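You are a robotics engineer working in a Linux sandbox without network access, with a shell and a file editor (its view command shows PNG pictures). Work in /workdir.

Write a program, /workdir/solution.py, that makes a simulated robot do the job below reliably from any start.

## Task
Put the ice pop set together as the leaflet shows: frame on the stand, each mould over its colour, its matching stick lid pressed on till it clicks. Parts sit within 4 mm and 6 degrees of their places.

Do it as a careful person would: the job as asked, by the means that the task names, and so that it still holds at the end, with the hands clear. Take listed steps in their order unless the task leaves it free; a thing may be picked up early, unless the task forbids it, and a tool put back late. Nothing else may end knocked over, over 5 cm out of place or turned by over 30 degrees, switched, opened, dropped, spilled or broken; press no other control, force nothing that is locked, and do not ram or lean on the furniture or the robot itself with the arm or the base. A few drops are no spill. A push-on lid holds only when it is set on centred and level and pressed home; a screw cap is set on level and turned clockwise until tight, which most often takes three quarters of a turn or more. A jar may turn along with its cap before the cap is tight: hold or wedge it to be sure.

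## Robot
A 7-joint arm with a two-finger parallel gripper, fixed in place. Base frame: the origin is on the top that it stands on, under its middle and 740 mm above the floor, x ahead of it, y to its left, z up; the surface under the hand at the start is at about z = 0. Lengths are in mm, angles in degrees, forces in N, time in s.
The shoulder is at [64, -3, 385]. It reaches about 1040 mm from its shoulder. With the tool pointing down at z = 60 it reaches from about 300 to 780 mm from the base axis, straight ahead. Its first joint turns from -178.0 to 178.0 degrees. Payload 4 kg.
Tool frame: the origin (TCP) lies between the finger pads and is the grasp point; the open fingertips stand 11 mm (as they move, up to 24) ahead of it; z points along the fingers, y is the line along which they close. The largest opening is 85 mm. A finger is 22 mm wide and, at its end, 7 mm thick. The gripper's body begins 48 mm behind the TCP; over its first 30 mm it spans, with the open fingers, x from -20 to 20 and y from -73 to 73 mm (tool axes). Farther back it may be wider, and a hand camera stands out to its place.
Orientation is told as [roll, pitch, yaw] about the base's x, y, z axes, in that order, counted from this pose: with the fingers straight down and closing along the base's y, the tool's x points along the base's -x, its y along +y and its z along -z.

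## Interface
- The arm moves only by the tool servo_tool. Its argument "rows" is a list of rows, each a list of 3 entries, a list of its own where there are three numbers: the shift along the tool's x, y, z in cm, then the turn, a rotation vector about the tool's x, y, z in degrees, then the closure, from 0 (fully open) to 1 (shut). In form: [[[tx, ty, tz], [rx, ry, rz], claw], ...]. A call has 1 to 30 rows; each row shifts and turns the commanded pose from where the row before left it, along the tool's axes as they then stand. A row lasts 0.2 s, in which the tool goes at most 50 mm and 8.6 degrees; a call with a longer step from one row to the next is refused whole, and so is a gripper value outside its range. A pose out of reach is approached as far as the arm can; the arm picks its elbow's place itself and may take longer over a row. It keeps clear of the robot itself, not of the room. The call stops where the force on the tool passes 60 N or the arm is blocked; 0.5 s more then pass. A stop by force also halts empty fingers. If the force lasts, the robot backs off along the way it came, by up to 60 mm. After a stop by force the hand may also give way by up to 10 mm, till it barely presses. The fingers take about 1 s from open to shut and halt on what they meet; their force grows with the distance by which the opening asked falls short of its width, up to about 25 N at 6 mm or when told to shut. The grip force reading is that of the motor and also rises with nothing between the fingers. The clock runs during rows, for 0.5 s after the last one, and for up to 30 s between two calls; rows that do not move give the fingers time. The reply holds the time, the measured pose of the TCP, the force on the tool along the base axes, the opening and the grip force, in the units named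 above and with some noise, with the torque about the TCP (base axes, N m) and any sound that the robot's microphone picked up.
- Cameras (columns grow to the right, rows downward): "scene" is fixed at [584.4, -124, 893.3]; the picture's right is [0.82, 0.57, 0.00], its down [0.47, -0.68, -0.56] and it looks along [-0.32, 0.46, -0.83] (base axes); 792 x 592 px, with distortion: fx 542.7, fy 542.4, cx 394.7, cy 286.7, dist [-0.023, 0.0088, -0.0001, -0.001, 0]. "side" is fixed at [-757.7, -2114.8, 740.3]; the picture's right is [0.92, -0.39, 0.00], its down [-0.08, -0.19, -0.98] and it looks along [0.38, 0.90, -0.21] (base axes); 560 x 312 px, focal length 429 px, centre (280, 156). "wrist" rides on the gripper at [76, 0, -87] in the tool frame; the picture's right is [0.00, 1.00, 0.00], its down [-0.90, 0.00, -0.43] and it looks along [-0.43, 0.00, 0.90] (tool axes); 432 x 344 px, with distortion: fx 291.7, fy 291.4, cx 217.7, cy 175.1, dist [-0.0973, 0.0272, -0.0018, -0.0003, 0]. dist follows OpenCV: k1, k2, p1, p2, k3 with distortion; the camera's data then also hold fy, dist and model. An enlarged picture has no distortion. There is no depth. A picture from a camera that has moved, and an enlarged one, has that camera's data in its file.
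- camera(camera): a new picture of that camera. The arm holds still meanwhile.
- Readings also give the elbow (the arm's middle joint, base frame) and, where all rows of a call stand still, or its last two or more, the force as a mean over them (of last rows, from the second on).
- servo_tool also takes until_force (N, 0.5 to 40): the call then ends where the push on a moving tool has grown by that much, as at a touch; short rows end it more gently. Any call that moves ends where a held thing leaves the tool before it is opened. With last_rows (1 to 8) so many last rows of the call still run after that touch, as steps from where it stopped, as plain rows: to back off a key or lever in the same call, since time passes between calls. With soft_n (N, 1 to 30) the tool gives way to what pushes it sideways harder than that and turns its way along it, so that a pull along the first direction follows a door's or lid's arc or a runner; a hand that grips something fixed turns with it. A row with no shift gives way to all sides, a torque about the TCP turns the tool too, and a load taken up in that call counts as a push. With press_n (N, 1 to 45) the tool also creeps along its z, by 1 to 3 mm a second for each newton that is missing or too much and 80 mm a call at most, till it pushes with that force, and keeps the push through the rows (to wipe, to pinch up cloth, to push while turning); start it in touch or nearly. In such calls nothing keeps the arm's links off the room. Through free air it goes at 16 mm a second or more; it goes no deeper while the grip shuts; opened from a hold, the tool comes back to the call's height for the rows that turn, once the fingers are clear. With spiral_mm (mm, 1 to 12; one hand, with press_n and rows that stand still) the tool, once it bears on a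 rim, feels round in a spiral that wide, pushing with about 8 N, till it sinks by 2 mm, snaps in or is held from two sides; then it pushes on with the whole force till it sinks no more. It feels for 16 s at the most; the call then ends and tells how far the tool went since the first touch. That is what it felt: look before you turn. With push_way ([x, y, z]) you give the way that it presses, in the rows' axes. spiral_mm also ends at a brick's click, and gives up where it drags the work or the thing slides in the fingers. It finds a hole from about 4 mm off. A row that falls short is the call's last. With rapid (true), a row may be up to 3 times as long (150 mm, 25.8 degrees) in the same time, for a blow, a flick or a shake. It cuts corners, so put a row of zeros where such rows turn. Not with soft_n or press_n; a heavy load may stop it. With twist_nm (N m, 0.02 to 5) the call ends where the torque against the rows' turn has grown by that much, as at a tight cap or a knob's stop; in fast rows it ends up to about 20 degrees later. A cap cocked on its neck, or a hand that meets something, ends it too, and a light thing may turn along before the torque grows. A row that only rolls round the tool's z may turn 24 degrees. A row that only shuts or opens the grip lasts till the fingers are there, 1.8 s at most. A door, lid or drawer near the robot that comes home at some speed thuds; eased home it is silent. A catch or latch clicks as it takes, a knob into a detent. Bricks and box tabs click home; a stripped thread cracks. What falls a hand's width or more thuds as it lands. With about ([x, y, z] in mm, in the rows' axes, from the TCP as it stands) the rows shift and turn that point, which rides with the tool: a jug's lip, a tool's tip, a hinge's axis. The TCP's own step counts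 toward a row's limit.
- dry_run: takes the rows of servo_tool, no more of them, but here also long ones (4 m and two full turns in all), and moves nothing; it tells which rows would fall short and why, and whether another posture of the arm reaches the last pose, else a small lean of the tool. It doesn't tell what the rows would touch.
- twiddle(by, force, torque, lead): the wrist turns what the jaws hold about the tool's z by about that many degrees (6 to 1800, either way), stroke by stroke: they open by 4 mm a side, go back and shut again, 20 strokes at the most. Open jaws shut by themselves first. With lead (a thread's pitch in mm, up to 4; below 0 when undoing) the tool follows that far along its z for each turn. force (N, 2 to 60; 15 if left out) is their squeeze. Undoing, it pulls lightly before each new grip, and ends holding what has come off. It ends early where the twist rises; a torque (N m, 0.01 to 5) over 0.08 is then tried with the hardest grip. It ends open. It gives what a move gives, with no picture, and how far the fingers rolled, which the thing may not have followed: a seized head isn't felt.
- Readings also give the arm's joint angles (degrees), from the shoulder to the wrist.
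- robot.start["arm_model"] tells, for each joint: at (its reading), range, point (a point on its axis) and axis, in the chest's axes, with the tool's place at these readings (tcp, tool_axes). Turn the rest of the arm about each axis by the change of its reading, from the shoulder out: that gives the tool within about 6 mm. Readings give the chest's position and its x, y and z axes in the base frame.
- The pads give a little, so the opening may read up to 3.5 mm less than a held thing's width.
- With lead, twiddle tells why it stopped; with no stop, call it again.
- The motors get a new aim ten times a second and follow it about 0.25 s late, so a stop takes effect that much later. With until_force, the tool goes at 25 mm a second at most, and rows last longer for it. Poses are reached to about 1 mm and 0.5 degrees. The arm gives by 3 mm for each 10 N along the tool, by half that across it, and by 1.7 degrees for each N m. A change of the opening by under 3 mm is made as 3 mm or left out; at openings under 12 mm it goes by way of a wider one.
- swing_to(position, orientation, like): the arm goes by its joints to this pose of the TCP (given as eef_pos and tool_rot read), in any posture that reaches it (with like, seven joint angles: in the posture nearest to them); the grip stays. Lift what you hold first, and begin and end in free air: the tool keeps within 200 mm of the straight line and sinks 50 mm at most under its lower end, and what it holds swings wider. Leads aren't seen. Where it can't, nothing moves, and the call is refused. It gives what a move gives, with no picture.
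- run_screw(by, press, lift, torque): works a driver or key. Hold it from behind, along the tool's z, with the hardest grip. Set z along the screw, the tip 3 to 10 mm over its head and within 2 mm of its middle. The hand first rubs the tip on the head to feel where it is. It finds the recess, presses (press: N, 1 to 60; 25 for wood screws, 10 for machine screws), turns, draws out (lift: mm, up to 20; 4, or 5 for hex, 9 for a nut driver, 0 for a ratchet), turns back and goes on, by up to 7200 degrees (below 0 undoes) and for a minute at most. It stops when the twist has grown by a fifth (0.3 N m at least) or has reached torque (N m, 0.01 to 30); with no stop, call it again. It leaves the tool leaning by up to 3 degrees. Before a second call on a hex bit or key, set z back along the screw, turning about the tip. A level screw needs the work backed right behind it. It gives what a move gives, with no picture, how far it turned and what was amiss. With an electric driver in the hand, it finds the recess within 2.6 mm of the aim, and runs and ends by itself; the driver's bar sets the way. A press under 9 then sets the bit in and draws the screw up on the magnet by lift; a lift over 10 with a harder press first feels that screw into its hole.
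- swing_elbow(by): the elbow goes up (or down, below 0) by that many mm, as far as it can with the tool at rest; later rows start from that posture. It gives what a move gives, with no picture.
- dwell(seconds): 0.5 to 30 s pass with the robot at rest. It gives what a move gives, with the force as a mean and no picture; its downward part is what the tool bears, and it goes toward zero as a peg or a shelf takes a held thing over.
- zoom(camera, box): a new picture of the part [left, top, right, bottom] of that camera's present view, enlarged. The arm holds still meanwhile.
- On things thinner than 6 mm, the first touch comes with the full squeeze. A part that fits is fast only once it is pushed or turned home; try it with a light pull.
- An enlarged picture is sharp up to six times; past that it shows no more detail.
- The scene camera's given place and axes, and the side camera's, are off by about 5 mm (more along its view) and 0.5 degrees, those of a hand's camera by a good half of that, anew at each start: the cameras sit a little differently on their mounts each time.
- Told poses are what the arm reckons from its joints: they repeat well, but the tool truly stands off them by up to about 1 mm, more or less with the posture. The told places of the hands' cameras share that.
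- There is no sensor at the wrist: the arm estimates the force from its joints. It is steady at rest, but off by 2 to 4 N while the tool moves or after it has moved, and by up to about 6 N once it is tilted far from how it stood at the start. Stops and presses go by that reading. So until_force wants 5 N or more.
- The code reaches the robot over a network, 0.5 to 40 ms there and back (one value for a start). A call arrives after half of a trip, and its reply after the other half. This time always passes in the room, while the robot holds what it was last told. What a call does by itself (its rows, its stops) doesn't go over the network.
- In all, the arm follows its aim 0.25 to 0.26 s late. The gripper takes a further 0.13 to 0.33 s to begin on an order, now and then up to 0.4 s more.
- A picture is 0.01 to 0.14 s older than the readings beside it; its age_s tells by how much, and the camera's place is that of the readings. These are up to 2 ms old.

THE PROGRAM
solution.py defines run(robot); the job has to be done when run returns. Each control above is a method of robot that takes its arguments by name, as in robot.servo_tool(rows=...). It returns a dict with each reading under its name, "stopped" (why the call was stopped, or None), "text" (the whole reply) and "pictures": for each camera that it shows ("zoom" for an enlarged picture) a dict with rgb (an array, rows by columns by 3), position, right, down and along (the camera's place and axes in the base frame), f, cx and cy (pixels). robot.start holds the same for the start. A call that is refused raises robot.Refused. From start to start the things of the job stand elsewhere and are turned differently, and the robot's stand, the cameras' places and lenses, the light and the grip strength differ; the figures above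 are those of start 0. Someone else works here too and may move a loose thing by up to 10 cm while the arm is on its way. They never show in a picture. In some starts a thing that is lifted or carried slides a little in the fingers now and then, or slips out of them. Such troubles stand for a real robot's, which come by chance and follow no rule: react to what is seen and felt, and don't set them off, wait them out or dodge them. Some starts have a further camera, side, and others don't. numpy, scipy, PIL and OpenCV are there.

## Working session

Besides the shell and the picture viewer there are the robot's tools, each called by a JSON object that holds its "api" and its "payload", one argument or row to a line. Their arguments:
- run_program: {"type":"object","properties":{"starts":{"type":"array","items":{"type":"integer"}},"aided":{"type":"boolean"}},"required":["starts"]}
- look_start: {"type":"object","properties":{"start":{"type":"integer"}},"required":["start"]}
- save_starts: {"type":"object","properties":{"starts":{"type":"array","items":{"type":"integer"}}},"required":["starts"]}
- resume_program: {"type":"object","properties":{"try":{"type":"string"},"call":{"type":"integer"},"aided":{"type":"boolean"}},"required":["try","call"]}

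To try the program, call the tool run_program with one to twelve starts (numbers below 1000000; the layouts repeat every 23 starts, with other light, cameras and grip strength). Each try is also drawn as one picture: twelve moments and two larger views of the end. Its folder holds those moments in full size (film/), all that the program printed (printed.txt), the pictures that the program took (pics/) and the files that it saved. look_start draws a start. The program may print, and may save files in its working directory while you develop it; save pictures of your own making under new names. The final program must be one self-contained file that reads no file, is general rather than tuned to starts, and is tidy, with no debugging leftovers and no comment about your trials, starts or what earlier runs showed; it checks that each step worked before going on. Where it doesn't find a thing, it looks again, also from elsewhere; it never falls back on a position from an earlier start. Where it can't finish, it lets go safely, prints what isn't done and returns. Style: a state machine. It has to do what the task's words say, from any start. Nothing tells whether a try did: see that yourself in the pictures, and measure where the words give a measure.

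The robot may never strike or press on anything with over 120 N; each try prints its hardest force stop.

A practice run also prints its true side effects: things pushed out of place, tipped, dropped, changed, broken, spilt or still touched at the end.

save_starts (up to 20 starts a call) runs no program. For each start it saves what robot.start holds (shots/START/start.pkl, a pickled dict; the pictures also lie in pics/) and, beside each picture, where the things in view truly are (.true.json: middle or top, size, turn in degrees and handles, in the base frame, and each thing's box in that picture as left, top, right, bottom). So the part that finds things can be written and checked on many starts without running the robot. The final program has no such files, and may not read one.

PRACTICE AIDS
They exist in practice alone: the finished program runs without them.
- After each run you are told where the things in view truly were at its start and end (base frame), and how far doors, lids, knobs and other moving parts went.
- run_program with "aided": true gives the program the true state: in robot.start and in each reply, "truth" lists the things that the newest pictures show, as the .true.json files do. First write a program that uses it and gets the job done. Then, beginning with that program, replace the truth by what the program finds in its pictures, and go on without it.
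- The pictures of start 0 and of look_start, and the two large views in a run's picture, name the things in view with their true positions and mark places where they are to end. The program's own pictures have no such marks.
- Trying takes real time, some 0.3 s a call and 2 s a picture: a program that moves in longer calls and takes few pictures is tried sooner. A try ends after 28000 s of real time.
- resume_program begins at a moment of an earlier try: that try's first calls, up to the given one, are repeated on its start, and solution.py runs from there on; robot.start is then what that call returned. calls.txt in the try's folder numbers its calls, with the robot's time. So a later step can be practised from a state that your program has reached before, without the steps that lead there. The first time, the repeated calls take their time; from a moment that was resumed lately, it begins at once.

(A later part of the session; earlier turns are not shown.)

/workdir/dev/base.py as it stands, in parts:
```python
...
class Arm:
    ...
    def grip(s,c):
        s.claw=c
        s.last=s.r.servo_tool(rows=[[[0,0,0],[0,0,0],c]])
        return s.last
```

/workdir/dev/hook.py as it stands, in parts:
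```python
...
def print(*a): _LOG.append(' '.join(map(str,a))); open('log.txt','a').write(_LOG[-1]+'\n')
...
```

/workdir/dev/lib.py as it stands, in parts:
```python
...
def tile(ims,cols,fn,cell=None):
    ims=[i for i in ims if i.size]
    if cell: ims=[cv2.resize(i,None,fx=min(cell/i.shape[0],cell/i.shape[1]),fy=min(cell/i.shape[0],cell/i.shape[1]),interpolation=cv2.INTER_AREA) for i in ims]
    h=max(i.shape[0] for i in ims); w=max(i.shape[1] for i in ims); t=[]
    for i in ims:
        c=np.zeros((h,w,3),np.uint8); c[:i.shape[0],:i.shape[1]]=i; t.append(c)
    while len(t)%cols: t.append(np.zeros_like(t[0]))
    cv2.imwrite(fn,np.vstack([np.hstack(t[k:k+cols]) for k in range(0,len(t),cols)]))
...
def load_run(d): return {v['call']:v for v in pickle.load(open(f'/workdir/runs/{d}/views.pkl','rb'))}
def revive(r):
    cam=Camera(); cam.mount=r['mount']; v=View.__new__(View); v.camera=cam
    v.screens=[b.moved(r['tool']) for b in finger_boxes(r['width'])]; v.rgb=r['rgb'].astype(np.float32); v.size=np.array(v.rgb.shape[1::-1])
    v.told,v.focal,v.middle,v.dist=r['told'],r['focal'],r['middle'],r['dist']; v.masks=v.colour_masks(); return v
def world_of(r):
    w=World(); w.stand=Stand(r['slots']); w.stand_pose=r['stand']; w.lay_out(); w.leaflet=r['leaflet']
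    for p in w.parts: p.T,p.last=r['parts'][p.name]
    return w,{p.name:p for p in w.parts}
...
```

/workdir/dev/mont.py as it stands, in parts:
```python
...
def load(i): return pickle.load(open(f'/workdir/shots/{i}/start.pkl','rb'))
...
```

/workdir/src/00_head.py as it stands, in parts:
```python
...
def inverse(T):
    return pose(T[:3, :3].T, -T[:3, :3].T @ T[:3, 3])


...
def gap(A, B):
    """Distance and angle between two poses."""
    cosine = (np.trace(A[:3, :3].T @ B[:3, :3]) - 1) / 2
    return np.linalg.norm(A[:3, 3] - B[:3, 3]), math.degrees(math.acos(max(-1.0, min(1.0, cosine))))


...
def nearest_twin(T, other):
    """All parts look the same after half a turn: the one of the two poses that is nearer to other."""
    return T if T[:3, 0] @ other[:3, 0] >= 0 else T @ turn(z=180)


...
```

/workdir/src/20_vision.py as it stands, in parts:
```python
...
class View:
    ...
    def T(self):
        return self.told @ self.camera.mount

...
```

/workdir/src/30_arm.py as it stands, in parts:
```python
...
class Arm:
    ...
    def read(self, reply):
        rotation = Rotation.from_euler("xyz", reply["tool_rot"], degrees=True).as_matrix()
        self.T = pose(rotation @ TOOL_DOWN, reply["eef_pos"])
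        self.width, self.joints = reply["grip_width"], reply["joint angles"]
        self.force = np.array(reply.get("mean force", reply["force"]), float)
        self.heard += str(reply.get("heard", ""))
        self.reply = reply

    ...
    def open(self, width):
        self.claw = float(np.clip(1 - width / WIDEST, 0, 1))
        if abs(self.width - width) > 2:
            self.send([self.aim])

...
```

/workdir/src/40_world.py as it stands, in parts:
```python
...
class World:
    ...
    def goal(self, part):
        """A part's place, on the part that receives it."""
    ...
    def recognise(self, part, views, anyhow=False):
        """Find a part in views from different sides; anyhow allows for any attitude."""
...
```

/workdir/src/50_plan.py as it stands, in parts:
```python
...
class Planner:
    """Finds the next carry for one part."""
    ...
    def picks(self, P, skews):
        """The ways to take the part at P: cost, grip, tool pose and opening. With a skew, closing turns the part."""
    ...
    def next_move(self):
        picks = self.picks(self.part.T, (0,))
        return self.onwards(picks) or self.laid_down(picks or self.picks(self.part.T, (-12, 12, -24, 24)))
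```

```bash
cd /workdir; grep -h -E "INJECTED| plan .*final False|replan" runs/012_start*/log.txt | cut -c1-130 | head -120
```

```text
carry: INJECTED drop of orange lid at row 4 of 11
#181 227s cpu8 plan orange lid w12 lean105 open34 c116 final False [375. 377.  29.]
#200 256s cpu1 plan orange lid w50 lean50 open72 c119 final False [261. 270. 120.]
carry: INJECTED drop of red lid at row 19 of 29
#257 338s cpu0 plan red lid w26 lean50 open48 c85 final False [262. 337. 120.]
carry: INJECTED drop of purple lid at row 13 of 28
#314 417s cpu12 plan purple lid w12 lean75 open34 c98 final False [386. 383.  29.]
#338 462s cpu1 plan purple lid w50 lean60 open72 c148 final False [189. 203. 120.]
carry: INJECTED drop of blue lid at row 6 of 13
#399 541s cpu2 plan blue lid w12 lean75 open48 c91 final False [375. 378.  38.]
#423 574s cpu0 plan blue lid w12 lean50 open34 c63 final False [190. 271. 120.]
carry: INJECTED drop of green lid at row 6 of 30
#488 663s cpu2 plan green lid w12 lean90 open34 c55 final False [375. 378.  38.]
#511 694s cpu0 plan green lid w12 lean50 open34 c63 final False [188. 339. 120.]
carry: INJECTED drop of red lid at row 10 of 17
#199 252s cpu0 plan red lid w26 lean75 open48 c98 final False [311. 387. 121.]
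carry: INJECTED drop of purple lid at row 24 of 28
carry: INJECTED drop of blue lid at row 7 of 12
carry: INJECTED drop of orange lid at row 4 of 12
#198 258s cpu6 plan orange lid w12 lean105 open26 c125 final False [375. 477.  29.]
#221 294s cpu0 plan orange lid w26 lean75 open48 c98 final False [261. 371. 120.]
carry: INJECTED drop of red lid at row 10 of 17
#283 376s cpu5 plan red lid w12 lean135 open34 c121 final False [381. 479.  29.]
#304 408s cpu3 plan red lid w12 lean135 open34 c116 final False [381. 479.  29.]
#316 426s cpu6 plan red lid w12 lean135 open34 c119 final False [381. 479.  29.]
carry: INJECTED drop of yellow lid at row 25 of 28
#159 222s cpu6 plan yellow lid w4 lean90 open40 c152 final False [424. 327.  28.]
#184 268s cpu0 plan yellow lid w50 lean50 open72 c118 final False [312. 153. 121.]
carry: INJECTED drop of orange lid at row 12 of 29
#245 350s cpu1 plan orange lid w26 lean50 open48 c80 final False [431. 329.  28.]
#270 389s cpu1 plan orange lid w50 lean40 open72 c124 final False [312. 221. 121.]
#291 419s cpu10 plan orange lid w12 lean105 open34 c106 final False [424. 327.  29.]
#321 462s cpu0 plan orange lid w50 lean40 open72 c117 final False [312. 221. 121.]
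carry: INJECTED drop of red lid at row 13 of 29
#384 555s cpu5 plan red lid w12 lean75 open34 c101 final False [424. 327.  29.]
#408 590s cpu1 plan red lid w26 lean75 open48 c99 final False [310. 289. 121.]
carry: INJECTED drop of purple lid at row 21 of 29
carry: INJECTED drop of blue lid at row 2 of 11
#522 756s cpu2 plan blue lid w30 lean120 open52 c125 final False [418. 351.  38.]
#546 791s cpu0 plan blue lid w12 lean50 open34 c84 final False [238. 220. 121.]
carry: INJECTED drop of green lid at row 10 of 31
carry: INJECTED drop of red lid at row 7 of 17
carry: INJECTED drop of purple lid at row 9 of 12
#242 317s cpu6 plan purple lid w12 lean145 open34 c122 final False [431. 429.  29.]
#266 358s cpu1 plan purple lid w50 lean40 open72 c117 final False [239. 253. 120.]
carry: INJECTED drop of blue lid at row 2 of 12
carry: INJECTED drop of orange lid at row 1 of 29
carry: INJECTED drop of purple lid at row 15 of 29
#238 328s cpu1 plan purple lid w26 lean50 open48 c79 final False [240. 153. 120.]
carry: INJECTED drop of green lid at row 15 of 30
#311 430s cpu5 plan green lid w26 lean75 open48 c88 final False [431. 328.  28.]
#335 468s cpu1 plan green lid w50 lean40 open72 c124 final False [239. 289. 120.]
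#106 152s cpu8 plan blue mould w44 lean145 open80 c160 final False [558. 383.  24.]
#122 183s cpu1 plan blue mould w44 lean60 open66 c93 final False [683. 151.  14.]
carry: INJECTED drop of yellow lid at row 2 of 9
carry: INJECTED drop of red lid at row 2 of 17
carry: INJECTED drop of blue lid at row 3 of 11
#362 514s cpu4 plan blue lid w4 lean90 open18 c134 final False [568. -57.  38.]
#386 547s cpu0 plan blue lid w12 lean40 open34 c52 final False [469. 199. 120.]
#399 564s cpu0 replan blue lid w12 lean40 open34 c3 final False [469. 199. 120.]
#402 567s cpu1 replan blue lid w12 lean40 open34 c4 final False [568. -57.  38.]
carry: INJECTED drop of green lid at row 9 of 20
#451 625s cpu6 plan green lid w12 lean90 open34 c99 final False [552. -48.  29.]
#472 656s cpu5 replan green lid w12 lean112 open34 c6 final False [552. -48.  29.]
#478 667s cpu5 replan green lid w12 lean112 open34 c6 final False [552. -48.  29.]
#484 679s cpu5 replan green lid w12 lean111 open34 c6 final False [552. -48.  29.]
#501 704s cpu5 plan green lid w12 lean90 open34 c54 final False [559. -48.  38.]
#521 734s cpu4 replan green lid w12 lean91 open34 c8 final False [559. -48.  38.]
#527 745s cpu5 replan green lid w12 lean91 open34 c8 final False [559. -48.  38.]
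#533 757s cpu5 replan green lid w12 lean92 open34 c8 final False [559. -48.  38.]
#550 781s cpu1 plan green lid w26 lean75 open48 c112 final False [516. 246. 120.]
#565 806s cpu0 replan green lid w26 lean75 open48 c15 final False [516. 246. 120.]
#568 809s cpu3 replan green lid w26 lean75 open48 c6 final False [552. -48.  29.]
#574 824s cpu3 replan green lid w26 lean75 open48 c7 final False [552. -48.  29.]
#41 67s cpu1 plan yellow mould w24 lean50 open46 c52 final False [426. 488.  14.]
carry: INJECTED drop of yellow lid at row 6 of 9
#176 239s cpu5 plan yellow lid w26 lean105 open48 c123 final False [491. 236.  28.]
#200 278s cpu4 plan yellow lid w12 lean75 open34 c99 final False [473. 254.  29.]
#223 321s cpu1 plan yellow lid w26 lean75 open48 c99 final False [312. 302. 119.]
carry: INJECTED drop of purple lid at row 8 of 12
#328 458s cpu6 plan purple lid w4 lean90 open26 c114 final False [484. 234.  28.]
#353 499s cpu5 plan purple lid w26 lean105 open48 c99 final False [484. 234.  28.]
#376 536s cpu5 plan purple lid w26 lean90 open48 c84 final False [484. 234.  28.]
#393 559s cpu15 plan purple lid w12 lean90 open34 c100 final False [478. 259.  29.]
#416 608s cpu1 plan purple lid w50 lean50 open72 c139 final False [239. 303. 119.]
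carry: INJECTED drop of blue lid at row 3 of 11
carry: INJECTED drop of green lid at row 16 of 19
```

```bash
cd /workdir; cat runs/013_start6/printed.txt | cut -c1-420 | head -40; cat dev/see.py; cat dev/t2.py
```

```text
start [ 320. -110.  195.] [-24. 285. 195.   1.   0.  92.] [-62.2, 95.6, -123.8, 131.9, -110.1, -117.4, 175.2] [242.1, -378.1, 349.0] [187. -57. 782.] 287.9
{'stopped': None, 'text': 'every row is in reach', 'every row is in reach': ''}
{'stopped': None, 'text': 'would fall short: row 1, 2, 3 (row 1: joint 6, 7 at its end (1 is at the shoulder); short by 12.0 mm and 0.0 degrees; another posture of the arm reaches the last pose)', 'would fall short': 'row 1, 2, 3 (row 1: joint 6, 7 at its end (1 is at the shoulder); short by 12.0 mm and 0.0 degrees; another posture of the arm reaches the last pose)'}
t: 288.8
eef_pos: [320.2, -109.8, 194.6]
tool_rot: [-0.4, 1.1, -111.6]
force: [-0.5, 0.6, 1.2]
moment: [-0.21, -0.03, 0.08]
grip_width: 84.8
grip_force: 0.0
joint angles: [-62.2, 95.6, -123.8, 131.9, -110.1, -117.4, 175.2]
elbow: [242.1, -378.1, 349.0]
out of reach, approached as far as the arm can:
elbow [ 320. -110.  195.] [-24. 285. 195.   1.   0.  92.] [-62.2, 95.6, -123.8, 131.9, -110.1, -117.4, 175.2] [242.1, -378.1, 349.0] [187. -57. 782.] 288.8
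t: 289.7
eef_pos: [320.2, -109.8, 194.7]
tool_rot: [-0.4, 1.1, -111.6]
force: [-0.5, 0.6, 1.3]
moment: [-0.2, -0.03, 0.07]
grip_width: 84.8
grip_force: 0.0
joint angles: [-62.2, 95.6, -123.8, 131.9, -110.1, -117.4, 175.2]
elbow: [242.1, -378.1, 349.0]
out of reach, approached as far as the arm can: 
elbow [ 320. -110.  195.] [-24. 285. 195.   1.   0.  92.] [-62.2, 95.6, -123.8, 131.9, -110.1, -117.4, 175.2] [242.1, -378.1, 349.0] [187. -57. 782.] 289.7
{'stopped': None, 'text': 'every row is in reach', 'every row is in reach': ''}
t: 301.2
eef_pos: [423.7, 210.0, 379.1]
tool_rot: [0.1, 0.2, -149.8]
force: [-2.3, 1.0, 0.3]
moment: [-0.17, -0.23, -0.12]
grip_width: 84.8
grip_force: 0.1
joint angles: [63.7, 20.0, 46.9, 93.0, -15.0
swung [424. 210. 379.] [ 30. 419. 379.  -0.  -0.   0.] [63.7, 20.0, 46.9, 93.0, -15.0, 73.4, 15.9] [132.1, 128.8, 779.1] [165.  61. 788.] 301.2
((60, 0), 0) [290. 443. 302.] [ 30. 420. 302.  60.  -0.  -0.] [45.1, 37.9, 21.9, 111.5, -78.9, 77.2, 56.8] [248.0, 180.0, 715.0] [279. 126. 722.] 303.5
((60, 0), -90) [290. 442. 300.] [ 30. 419. 300.  60.  -0. -90.] [48.4, 39.0, 27.2, 112.0, -80.7, 80.4, -32.2] [241.9, 196.2, 709.8] [280. 126. 721.] 306.4
((0, 0), 90) [424. 209. 301.] [ 30. 420. 301.   0.   0.  90.] [46.2, 21.9, 22.8, 101.3, -10.1, 58.8, 100.6] [175.1, 110.9, 773.9] [194.  76. 777.] 312.2
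((-60, 0), 90) [557. -22. 301.] [ 30. 419. 301. -60.  -0.  90.] [66.3, 48.7, 56.8, 112.5, 39.2, 33.6, 63.3] [195.9, 288.9, 659.1] [278. 126. 722.] 314.5
((-60, 0), -90) [558. -22. 300.] [ 30. 420. 300. -60.   0. -90.] [76.1, 74.8, 90.4, 112.6, -35.2, 33.3, -48.0] [168.9, 393.0, 489.0] [280. 128. 720.] 319.9
exec(open('/workdir/dev/lib.py').read())
R=load_run(sys.argv[1]); ims=[]
for a in sys.argv[2:]:
    c,_,n=a.partition(':'); r=R[max(k for k in R if k<=int(c))]; v=revive(r); w,P=world_of(r); p=P[n.replace('_',' ') or r['part']]
    T=p.T if p.T is not None else p.last
    f=w.fit(p,T,[v],IN_JAWS,6,r['tool'][:3,:3]) if r['held'] is not None and not n else w.fit(p,T,[v],EXACT)
    print(a,r['call'],p.name,show(f.T),round(f.support,2))
    im=draw_fit(w,p,f.T,v).copy(); cv2.putText(im,a,(3,18),0,.7,(255,255,255),2); ims.append(im)
tile(ims,min(5,len(ims)),'/workdir/dev/g.png')
exec(open('/workdir/dev/lib.py').read())
def true_world(i):
    tr=truth_of(i); w=World(); st=tr['steel stand']
    w.stand=Stand({'red':(-68,36),'orange':(0,36),'yellow':(68,36),'green':(-68,-36),'blue':(0,-36),'purple':(68,-36)})
    w.stand_pose=shift(*st['centre'][:2],22)@turn(z=st['yaw']); w.lay_out()
    if 'leaflet' in tr: l=tr['leaflet']; w.leaflet=shift(*l['centre'][:2])@turn(z=l['yaw']+90)@shift(x=-96.5)
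    else: w.leaflet=w.board@shift(x=205)
    w.frame.T=w.board@shift(105,0,28)@turn(z=90)
    for c,(v,u) in dict(blue=(-55,-235),yellow=(20,-235),orange=(95,-235),red=(-55,-320),purple=(20,-320),green=(95,-320)).items():
        w.lids[c].T=w.board@shift(v,u,80)@turn(z=90)
        t=tr[c+' pop mould']
        if t['tilt']<5: w.moulds[c].T=shift(*t['centre'][:2],14)@turn(z=t['yaw'])
        else:
            out=np.array(t['centre'])-w.board[:3,3]
            o=[shift(*t['centre'][:2],t['centre'][2]+.5)@turn(z=t['yaw']+k)@(turn(x=89) if t['centre'][2]<15 else turn(y=89))@shift(z=-42.5) for k in((0,180))]
            w.moulds[c].T=max(o,key=lambda T:T[:3,2]@out)
    return w
if __name__=='__main__':
  for i in map(int,sys.argv[1:]):
    w=true_world(i); out=[]
    for p in w.parts:
        for k in range(5):
            t=time.time(); m=Planner(w,p).next_move()
            if m is None: out.append(f'{p.name}: NONE {np.round(p.middle())} {time.time()-t:.0f}s'); p.T=w.goal(p); break
            g=m.grip
            if g.cost>0 or time.time()-t>2: out.append(f"{p.name}: w{g.width} lean{angle_between(g.T[:3,2],-UP):.0f} tilt{angle_between(m.pick[:3,2],-UP):.0f} c{m.cost:.0f} {'' if m.final else '->'+str(np.round(apply(inverse(w.board),m.target[:3,3])))} {time.time()-t:.0f}s")
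            p.T=m.target
            if m.final: break
    print(i,' | '.join(out),flush=True)
```

```bash
cd /workdir; python dev/see.py 012_start16 "305:purple lid" "307:purple lid" 2>&1 | tail -3; grep -n -E "^#(29[0-9]|30[0-9]|31[0-9]) " runs/012_start16/log.txt | cut -c1-200 | head; grep -n -E "^#(46[0-9]|47[0-9]) " runs/012_start3/log.txt | cut -c1-200 | head
```

```text
305:purple lid 305 purple lid [238.5 251.6 107.9] yaw 90.1 axis [ 0.001 -0.     1.   ] 0.74
307:purple lid 307 purple lid [237.5 251.6 107.8] yaw 88.8 axis [ 0.001 -0.     1.   ] 0.89
114:#307 405s cpu3 choose blue lid [285.6 269.7  97.1] y107.0 t56.7 ERR [-0.4 -1.3  0.1] 1.0 tilt 57 0.42/0.57 0.29/0.91 0.00/0.47
116:#315 415s cpu1 choose blue lid [285.2 270.3  97.9] y105.6 t56.8 ERR [-0.8 -0.7  0.9] -0.4 tilt 57 0.26/1.00 0.24/0.80 0.71/1.00
156:#473 682s cpu2 choose purple lid [281.7 148.5  88. ] y94.4 t71.7 ERR [-0.3 -1.5  1. ] 2.4 tilt 71 0.10/0.55 0.00/0.69 0.51/0.91
```

```bash
cd /workdir; python dev/see.py 012_start16 "303:blue lid" "305:blue lid" "307:blue lid" 2>&1 | tail -3; cp dev/g.png dev/g1.png; python dev/see.py 012_start3 "469:purple lid" "471:purple lid" "473:purple lid"; python -c "
import cv2,numpy as np
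a=cv2.imread('dev/g1.png');b=cv2.imread('dev/g.png');w=max(a.shape[1],b.shape[1])
p=lambda i:np.pad(i,((0,0),(0,w-i.shape[1]),(0,0)))
cv2.imwrite('dev/g.png',np.vstack([p(a),p(b)]))"
```

```text
303:blue lid 303 blue lid [258.9 291.6 196.9] yaw 89.5 axis [-0.    -0.001  1.   ] 0.0
305:blue lid 305 blue lid [258.9 291.6 196.9] yaw 89.5 axis [-0.    -0.001  1.   ] 0.0
307:blue lid 307 blue lid [258.9 291.6 196.9] yaw 89.5 axis [-0.    -0.001  1.   ] 0.0
469:purple lid 467 purple lid [270.7 131.1 197.2] yaw -117.8 axis [-0.018 -0.019  1.   ] 0.0
471:purple lid 470 purple lid [270.7 131.1 197.2] yaw -117.8 axis [-0.018 -0.019  1.   ] 0.0
473:purple lid 473 purple lid [270.7 131.1 197.2] yaw -117.8 axis [-0.018 -0.019  1.   ] 0.0
```

View /workdir/dev/g.png

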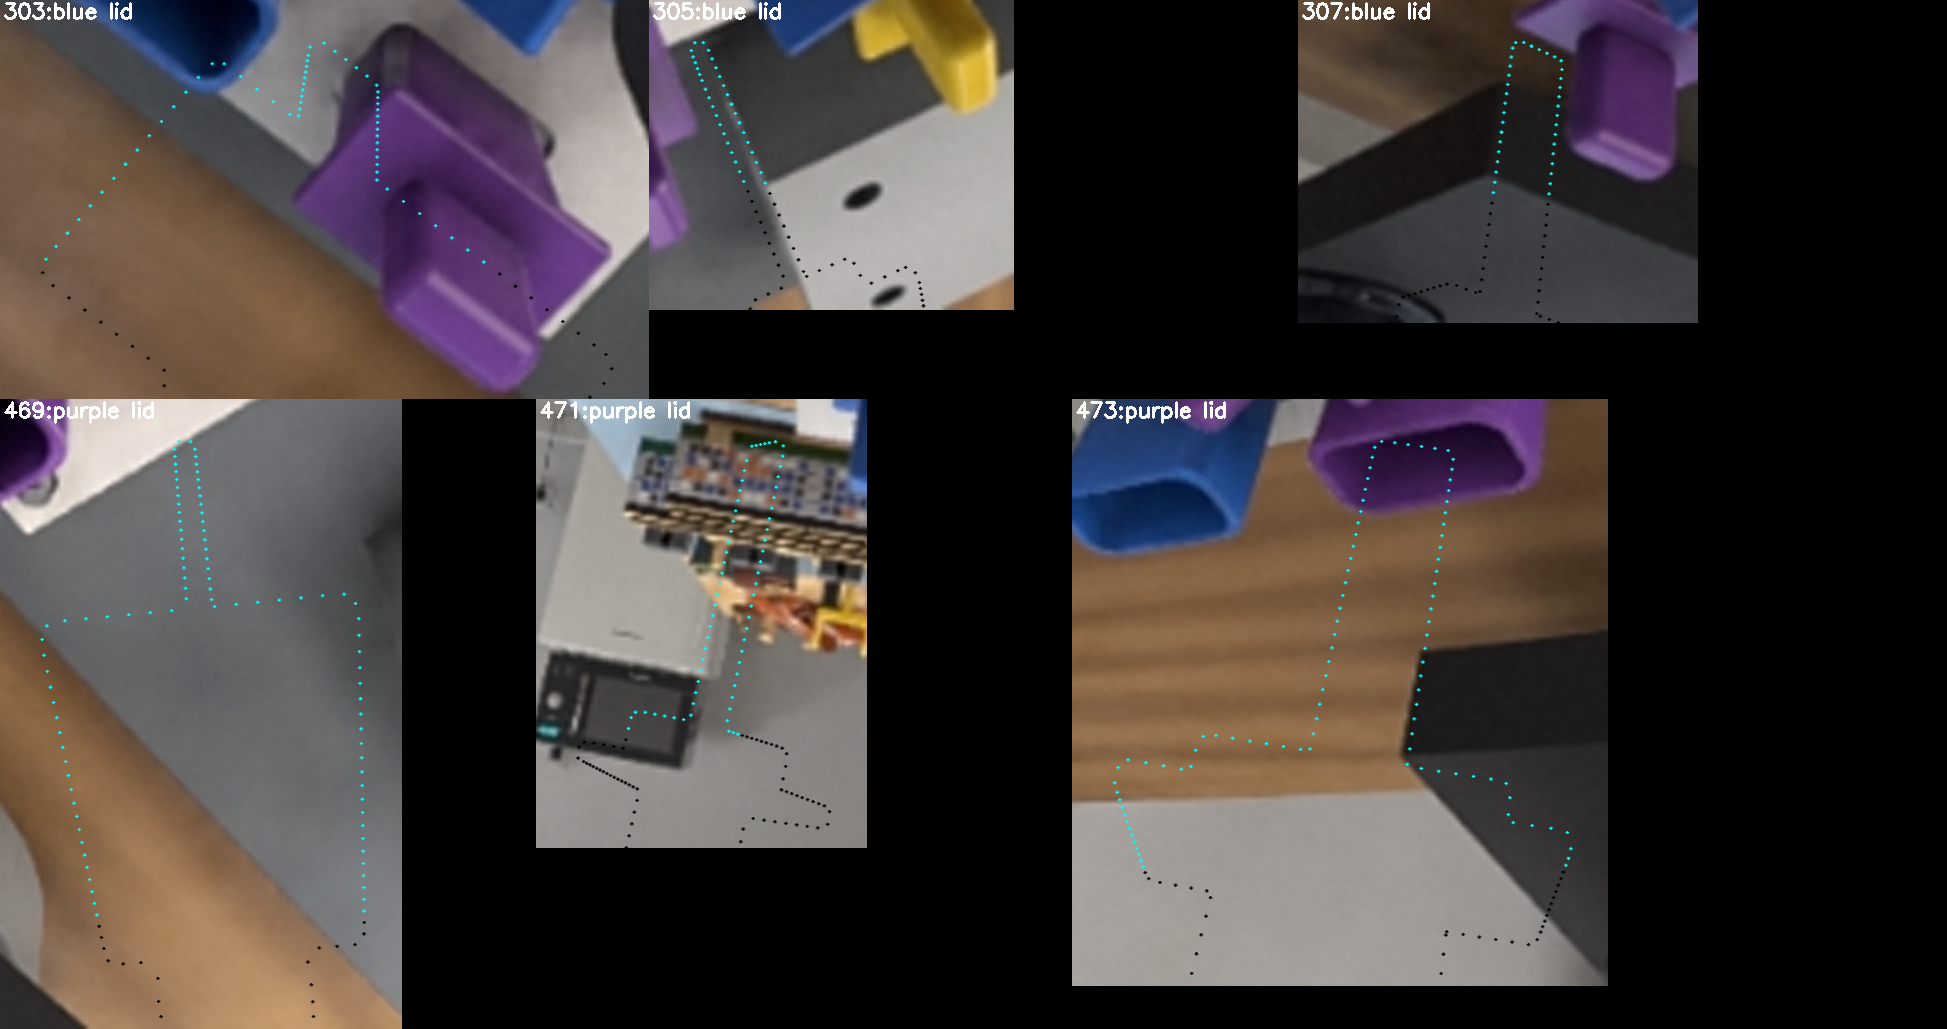

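```bash
cd /workdir; cat > dev/whole.py <<'E'
exec(open('/workdir/dev/lib.py').read())
ims=[]
for a in sys.argv[1:]:
    d,_,cs=a.partition(':'); R=load_run(d)
    for c in cs.split(','):
        r=R[max(k for k in R if k<=int(c))]; im=r['rgb'][...,::-1].copy(); cv2.putText(im,f"{d} {r['call']}",(3,14),0,.5,(0,255,255),1); ims.append(im)
tile(ims,3,'/workdir/dev/g.png',432)
E
python dev/whole.py 012_start16:303,305,307 012_start3:467,470,473
```

```text
(no output)
```

View /workdir/dev/g.png

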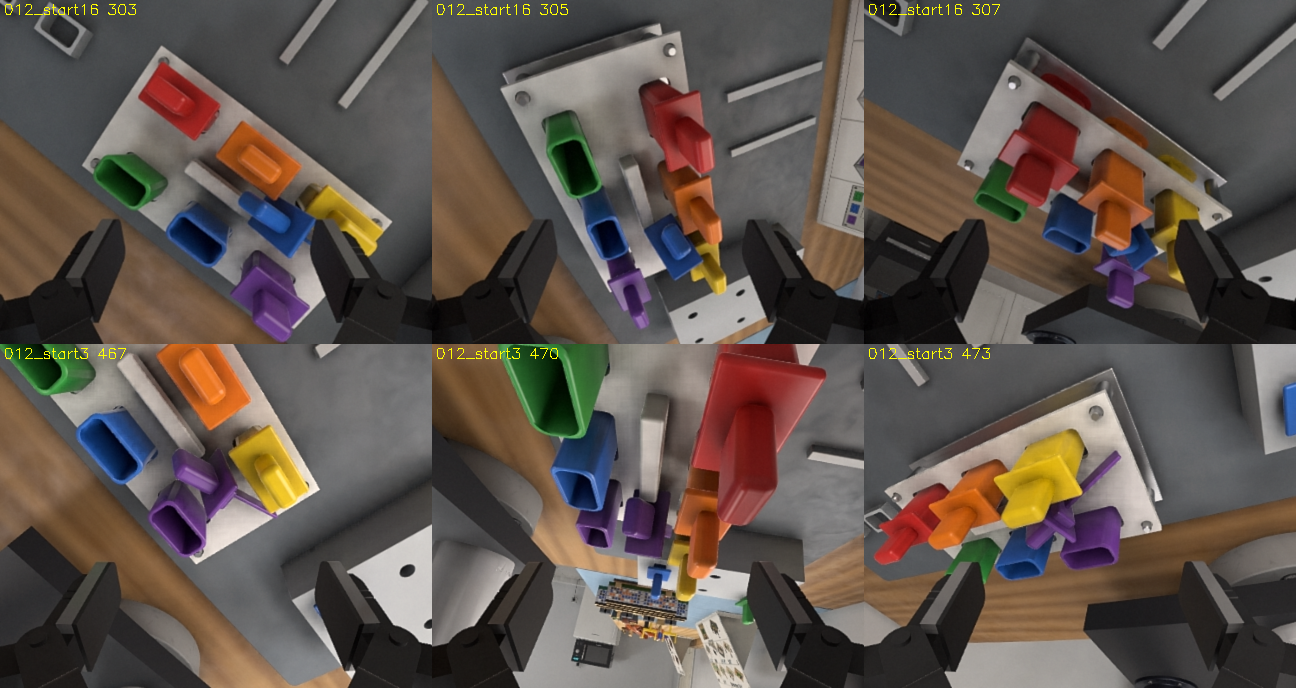

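```bash
cd /workdir; cat > dev/t11.py <<'E'
exec(open('/workdir/dev/lib.py').read())
np.set_printoptions(suppress=True,precision=2)
for a in sys.argv[1:]:
    d,c,n=a.split(':'); R=load_run(d); n=n.replace('_',' ')
    ks=[k for k in R if k<=int(c)][-3:]; vs=[revive(R[k]) for k in ks]; w,P=world_of(R[ks[-1]]); p=P[n]
    for q in w.parts: q.done=q.T is not None and q.T[2,2]>.99 and gap(nearest_twin(w.goal(q),q.T),q.T)[0]<5
    any(w.recognise(p,vs,x) for x in(False,True))
    print(a,'in stand axes',(inverse(w.stand_pose)@p.T)[:3].round(2).tolist())
    t=time.time(); pl=Planner(w,p); picks=pl.picks(p.T,(0,)); sk=pl.picks(p.T,(-12,12,-24,24))
    print(len(picks),len(sk),[(round(c),g.width,o) for c,g,T,o in picks[:10]])
    m=pl.next_move()
    print(m and (m.grip.width,m.cost,m.opening,m.target[:3,3],m.target[2,2]),time.time()-t)
E
python dev/t11.py 012_start16:307:blue_lid 012_start3:473:purple_lid
```

```text
012_start16:307:blue_lid in stand axes [[-0.55, 0.05, -0.83, 37.36], [-0.17, -0.99, 0.05, 11.48], [-0.82, 0.16, 0.55, 81.97]]
0 0 []
None 4.8334715366363525
012_start3:473:purple_lid in stand axes [[-0.32, 0.31, -0.89, 58.49], [-0.02, -0.95, -0.32, 1.94], [-0.95, -0.09, 0.31, 69.35]]
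0 0 []
None 3.062652587890625
```

```bash
cd /workdir; python - <<'E'
import json
for i in (0,6):
  for t in json.load(open(f'shots/{i}/pics/000_scene.true.json'))['things']:
    if 'lid' not in t['name'] and 'mould' not in t['name'] or 'red' in t['name']: print(i,t)
E
grep -h "calibrate" runs/011_*/log.txt | cut -c1-220 | head -5; grep -h MOVED runs/01[01]_*/log.txt | head -20
```

```text
0 {'name': 'white frame', 'centre': [455.0, 320.0, 34.0], 'size': [236.0, 124.0, 24.0], 'yaw': -90.0, 'tilt': 0, 'foot_top_z': [22.0, 46.0], 'box': [408, 296, 534, 431]}
0 {'name': 'red pop mould', 'centre': [327.0, 703.0, 57.0], 'size': [44.0, 24.0, 85.0], 'yaw': -78.0, 'tilt': 0, 'foot_top_z': [14.0, 99.0], 'box': [503, 168, 524, 210]}
0 {'name': 'red stick lid', 'centre': [295.0, 0.0, 66.0], 'size': [50.0, 30.0, 94.0], 'yaw': -90.0, 'tilt': 0, 'foot_top_z': [19.0, 113.0], 'box': [264, 425, 300, 462]}
0 {'name': 'steel stand', 'centre': [275.0, 320.0, 43.0], 'size': [240.0, 130.0, 58.0], 'yaw': -90.0, 'tilt': 0, 'foot_top_z': [14.0, 72.0], 'box': [325, 244, 453, 377]}
0 {'name': 'grey prep board', 'centre': [350.0, 320.0, 36.0], 'size': [820.0, 360.0, 72.0], 'yaw': -90.0, 'tilt': 0, 'foot_top_z': [0.0, 72.0], 'box': [198, 170, 598, 596]}
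0 {'name': 'leaflet', 'centre': [644.0, 332.0, 133.0], 'size': [420.0, 193.0, 265.0], 'yaw': -91.0, 'tilt': 0, 'foot_top_z': [0.0, 265.0], 'box': [460, 260, 713, 561]}
6 {'name': 'white frame', 'centre': [619.0, 46.0, 34.0], 'size': [236.0, 124.0, 24.0], 'yaw': -135.0, 'tilt': 0, 'foot_top_z': [22.0, 46.0], 'box': [426, 258, 502, 376]}
6 {'name': 'red pop mould', 'centre': [725.0, 272.0, 57.0], 'size': [44.0, 24.0, 85.0], 'yaw': -135.0, 'tilt': 0, 'foot_top_z': [14.0, 99.0], 'box': [416, 176, 429, 211]}
6 {'name': 'red stick lid', 'centre': [279.0, -67.0, 66.0], 'size': [50.0, 30.0, 94.0], 'yaw': -135.0, 'tilt': 0, 'foot_top_z': [19.0, 113.0], 'box': [338, 449, 363, 484]}
6 {'name': 'leaflet', 'centre': [713.0, -146.0, 133.0], 'size': [420.0, 193.0, 265.0], 'yaw': -133.0, 'tilt': 0, 'foot_top_z': [0.0, 265.0], 'box': [518, 158, 689, 481]}
6 {'name': 'grey prep board', 'centre': [544.0, 120.0, 36.0], 'size': [820.0, 360.0, 72.0], 'yaw': -135.0, 'tilt': 0, 'foot_top_z': [0.0, 72.0], 'box': [260, 151, 514, 560]}
6 {'name': 'steel stand', 'centre': [491.0, 173.0, 43.0], 'size': [240.0, 130.0, 58.0], 'yaw': -135.0, 'tilt': 0, 'foot_top_z': [14.0, 72.0], 'box': [313, 241, 402, 372]}
#9 12s cpu0 calibrate [106.5, 49.2, 38.3, 90.9, -4.5, 64.4, -24.9] stand [274.9 320.1  22.4   0.    0.  -90. ] mount [ 0.1 -2.   3.4 -0.4 -0.1 -0. ] true [275.0, 320.0, 43.0]
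#12 19s cpu0 calibrate [106.4, 49.8, 39.9, 90.2, -5.5, 64.9, -23.7] stand [274.7 320.6  22.1  -0.   -0.  -89.9] mount [ 0.2 -2.1  3.7  0.2  0.  -0. ] true [275.0, 320.0, 43.0]
#9 12s cpu0 calibrate [101.9, 48.0, 32.6, 89.9, -0.1, 64.7, -28.5] stand [275.3 320.   21.2  -0.   -0.  -89.9] mount [ 1.4 -0.1  1.2  0.  -0.2 -0. ] true [275.0, 320.0, 43.0]
#9 13s cpu0 calibrate [98.4, 50.0, 24.8, 81.4, 5.4, 68.9, -31.8] stand [275.1 369.7  22.1  -0.    0.  -90. ] mount [ 2.  -1.7 -0.9  0.2  0.1  0.1] true [275.0, 370.0, 43.0]
#9 12s cpu0 calibrate [104.3, 49.7, 38.2, 89.1, -4.5, 65.2, -24.7] stand [274.4 318.7  22.9  -0.   -0.  -89.9] mount [-0.8 -1.4 -8.8 -0.1 -0.  -0. ] true [275.0, 320.0, 43.0]
      #183 ! MOVED short stadium wall [220.0, -435.0, 37.0] y0.0 t0 -> [220.0, -395.0, 37.0] y0.0 t0
      #221 ! MOVED short stadium wall [220.0, -435.0, 37.0] y0.0 t0 -> [220.0, -395.0, 37.0] y0.0 t0
```

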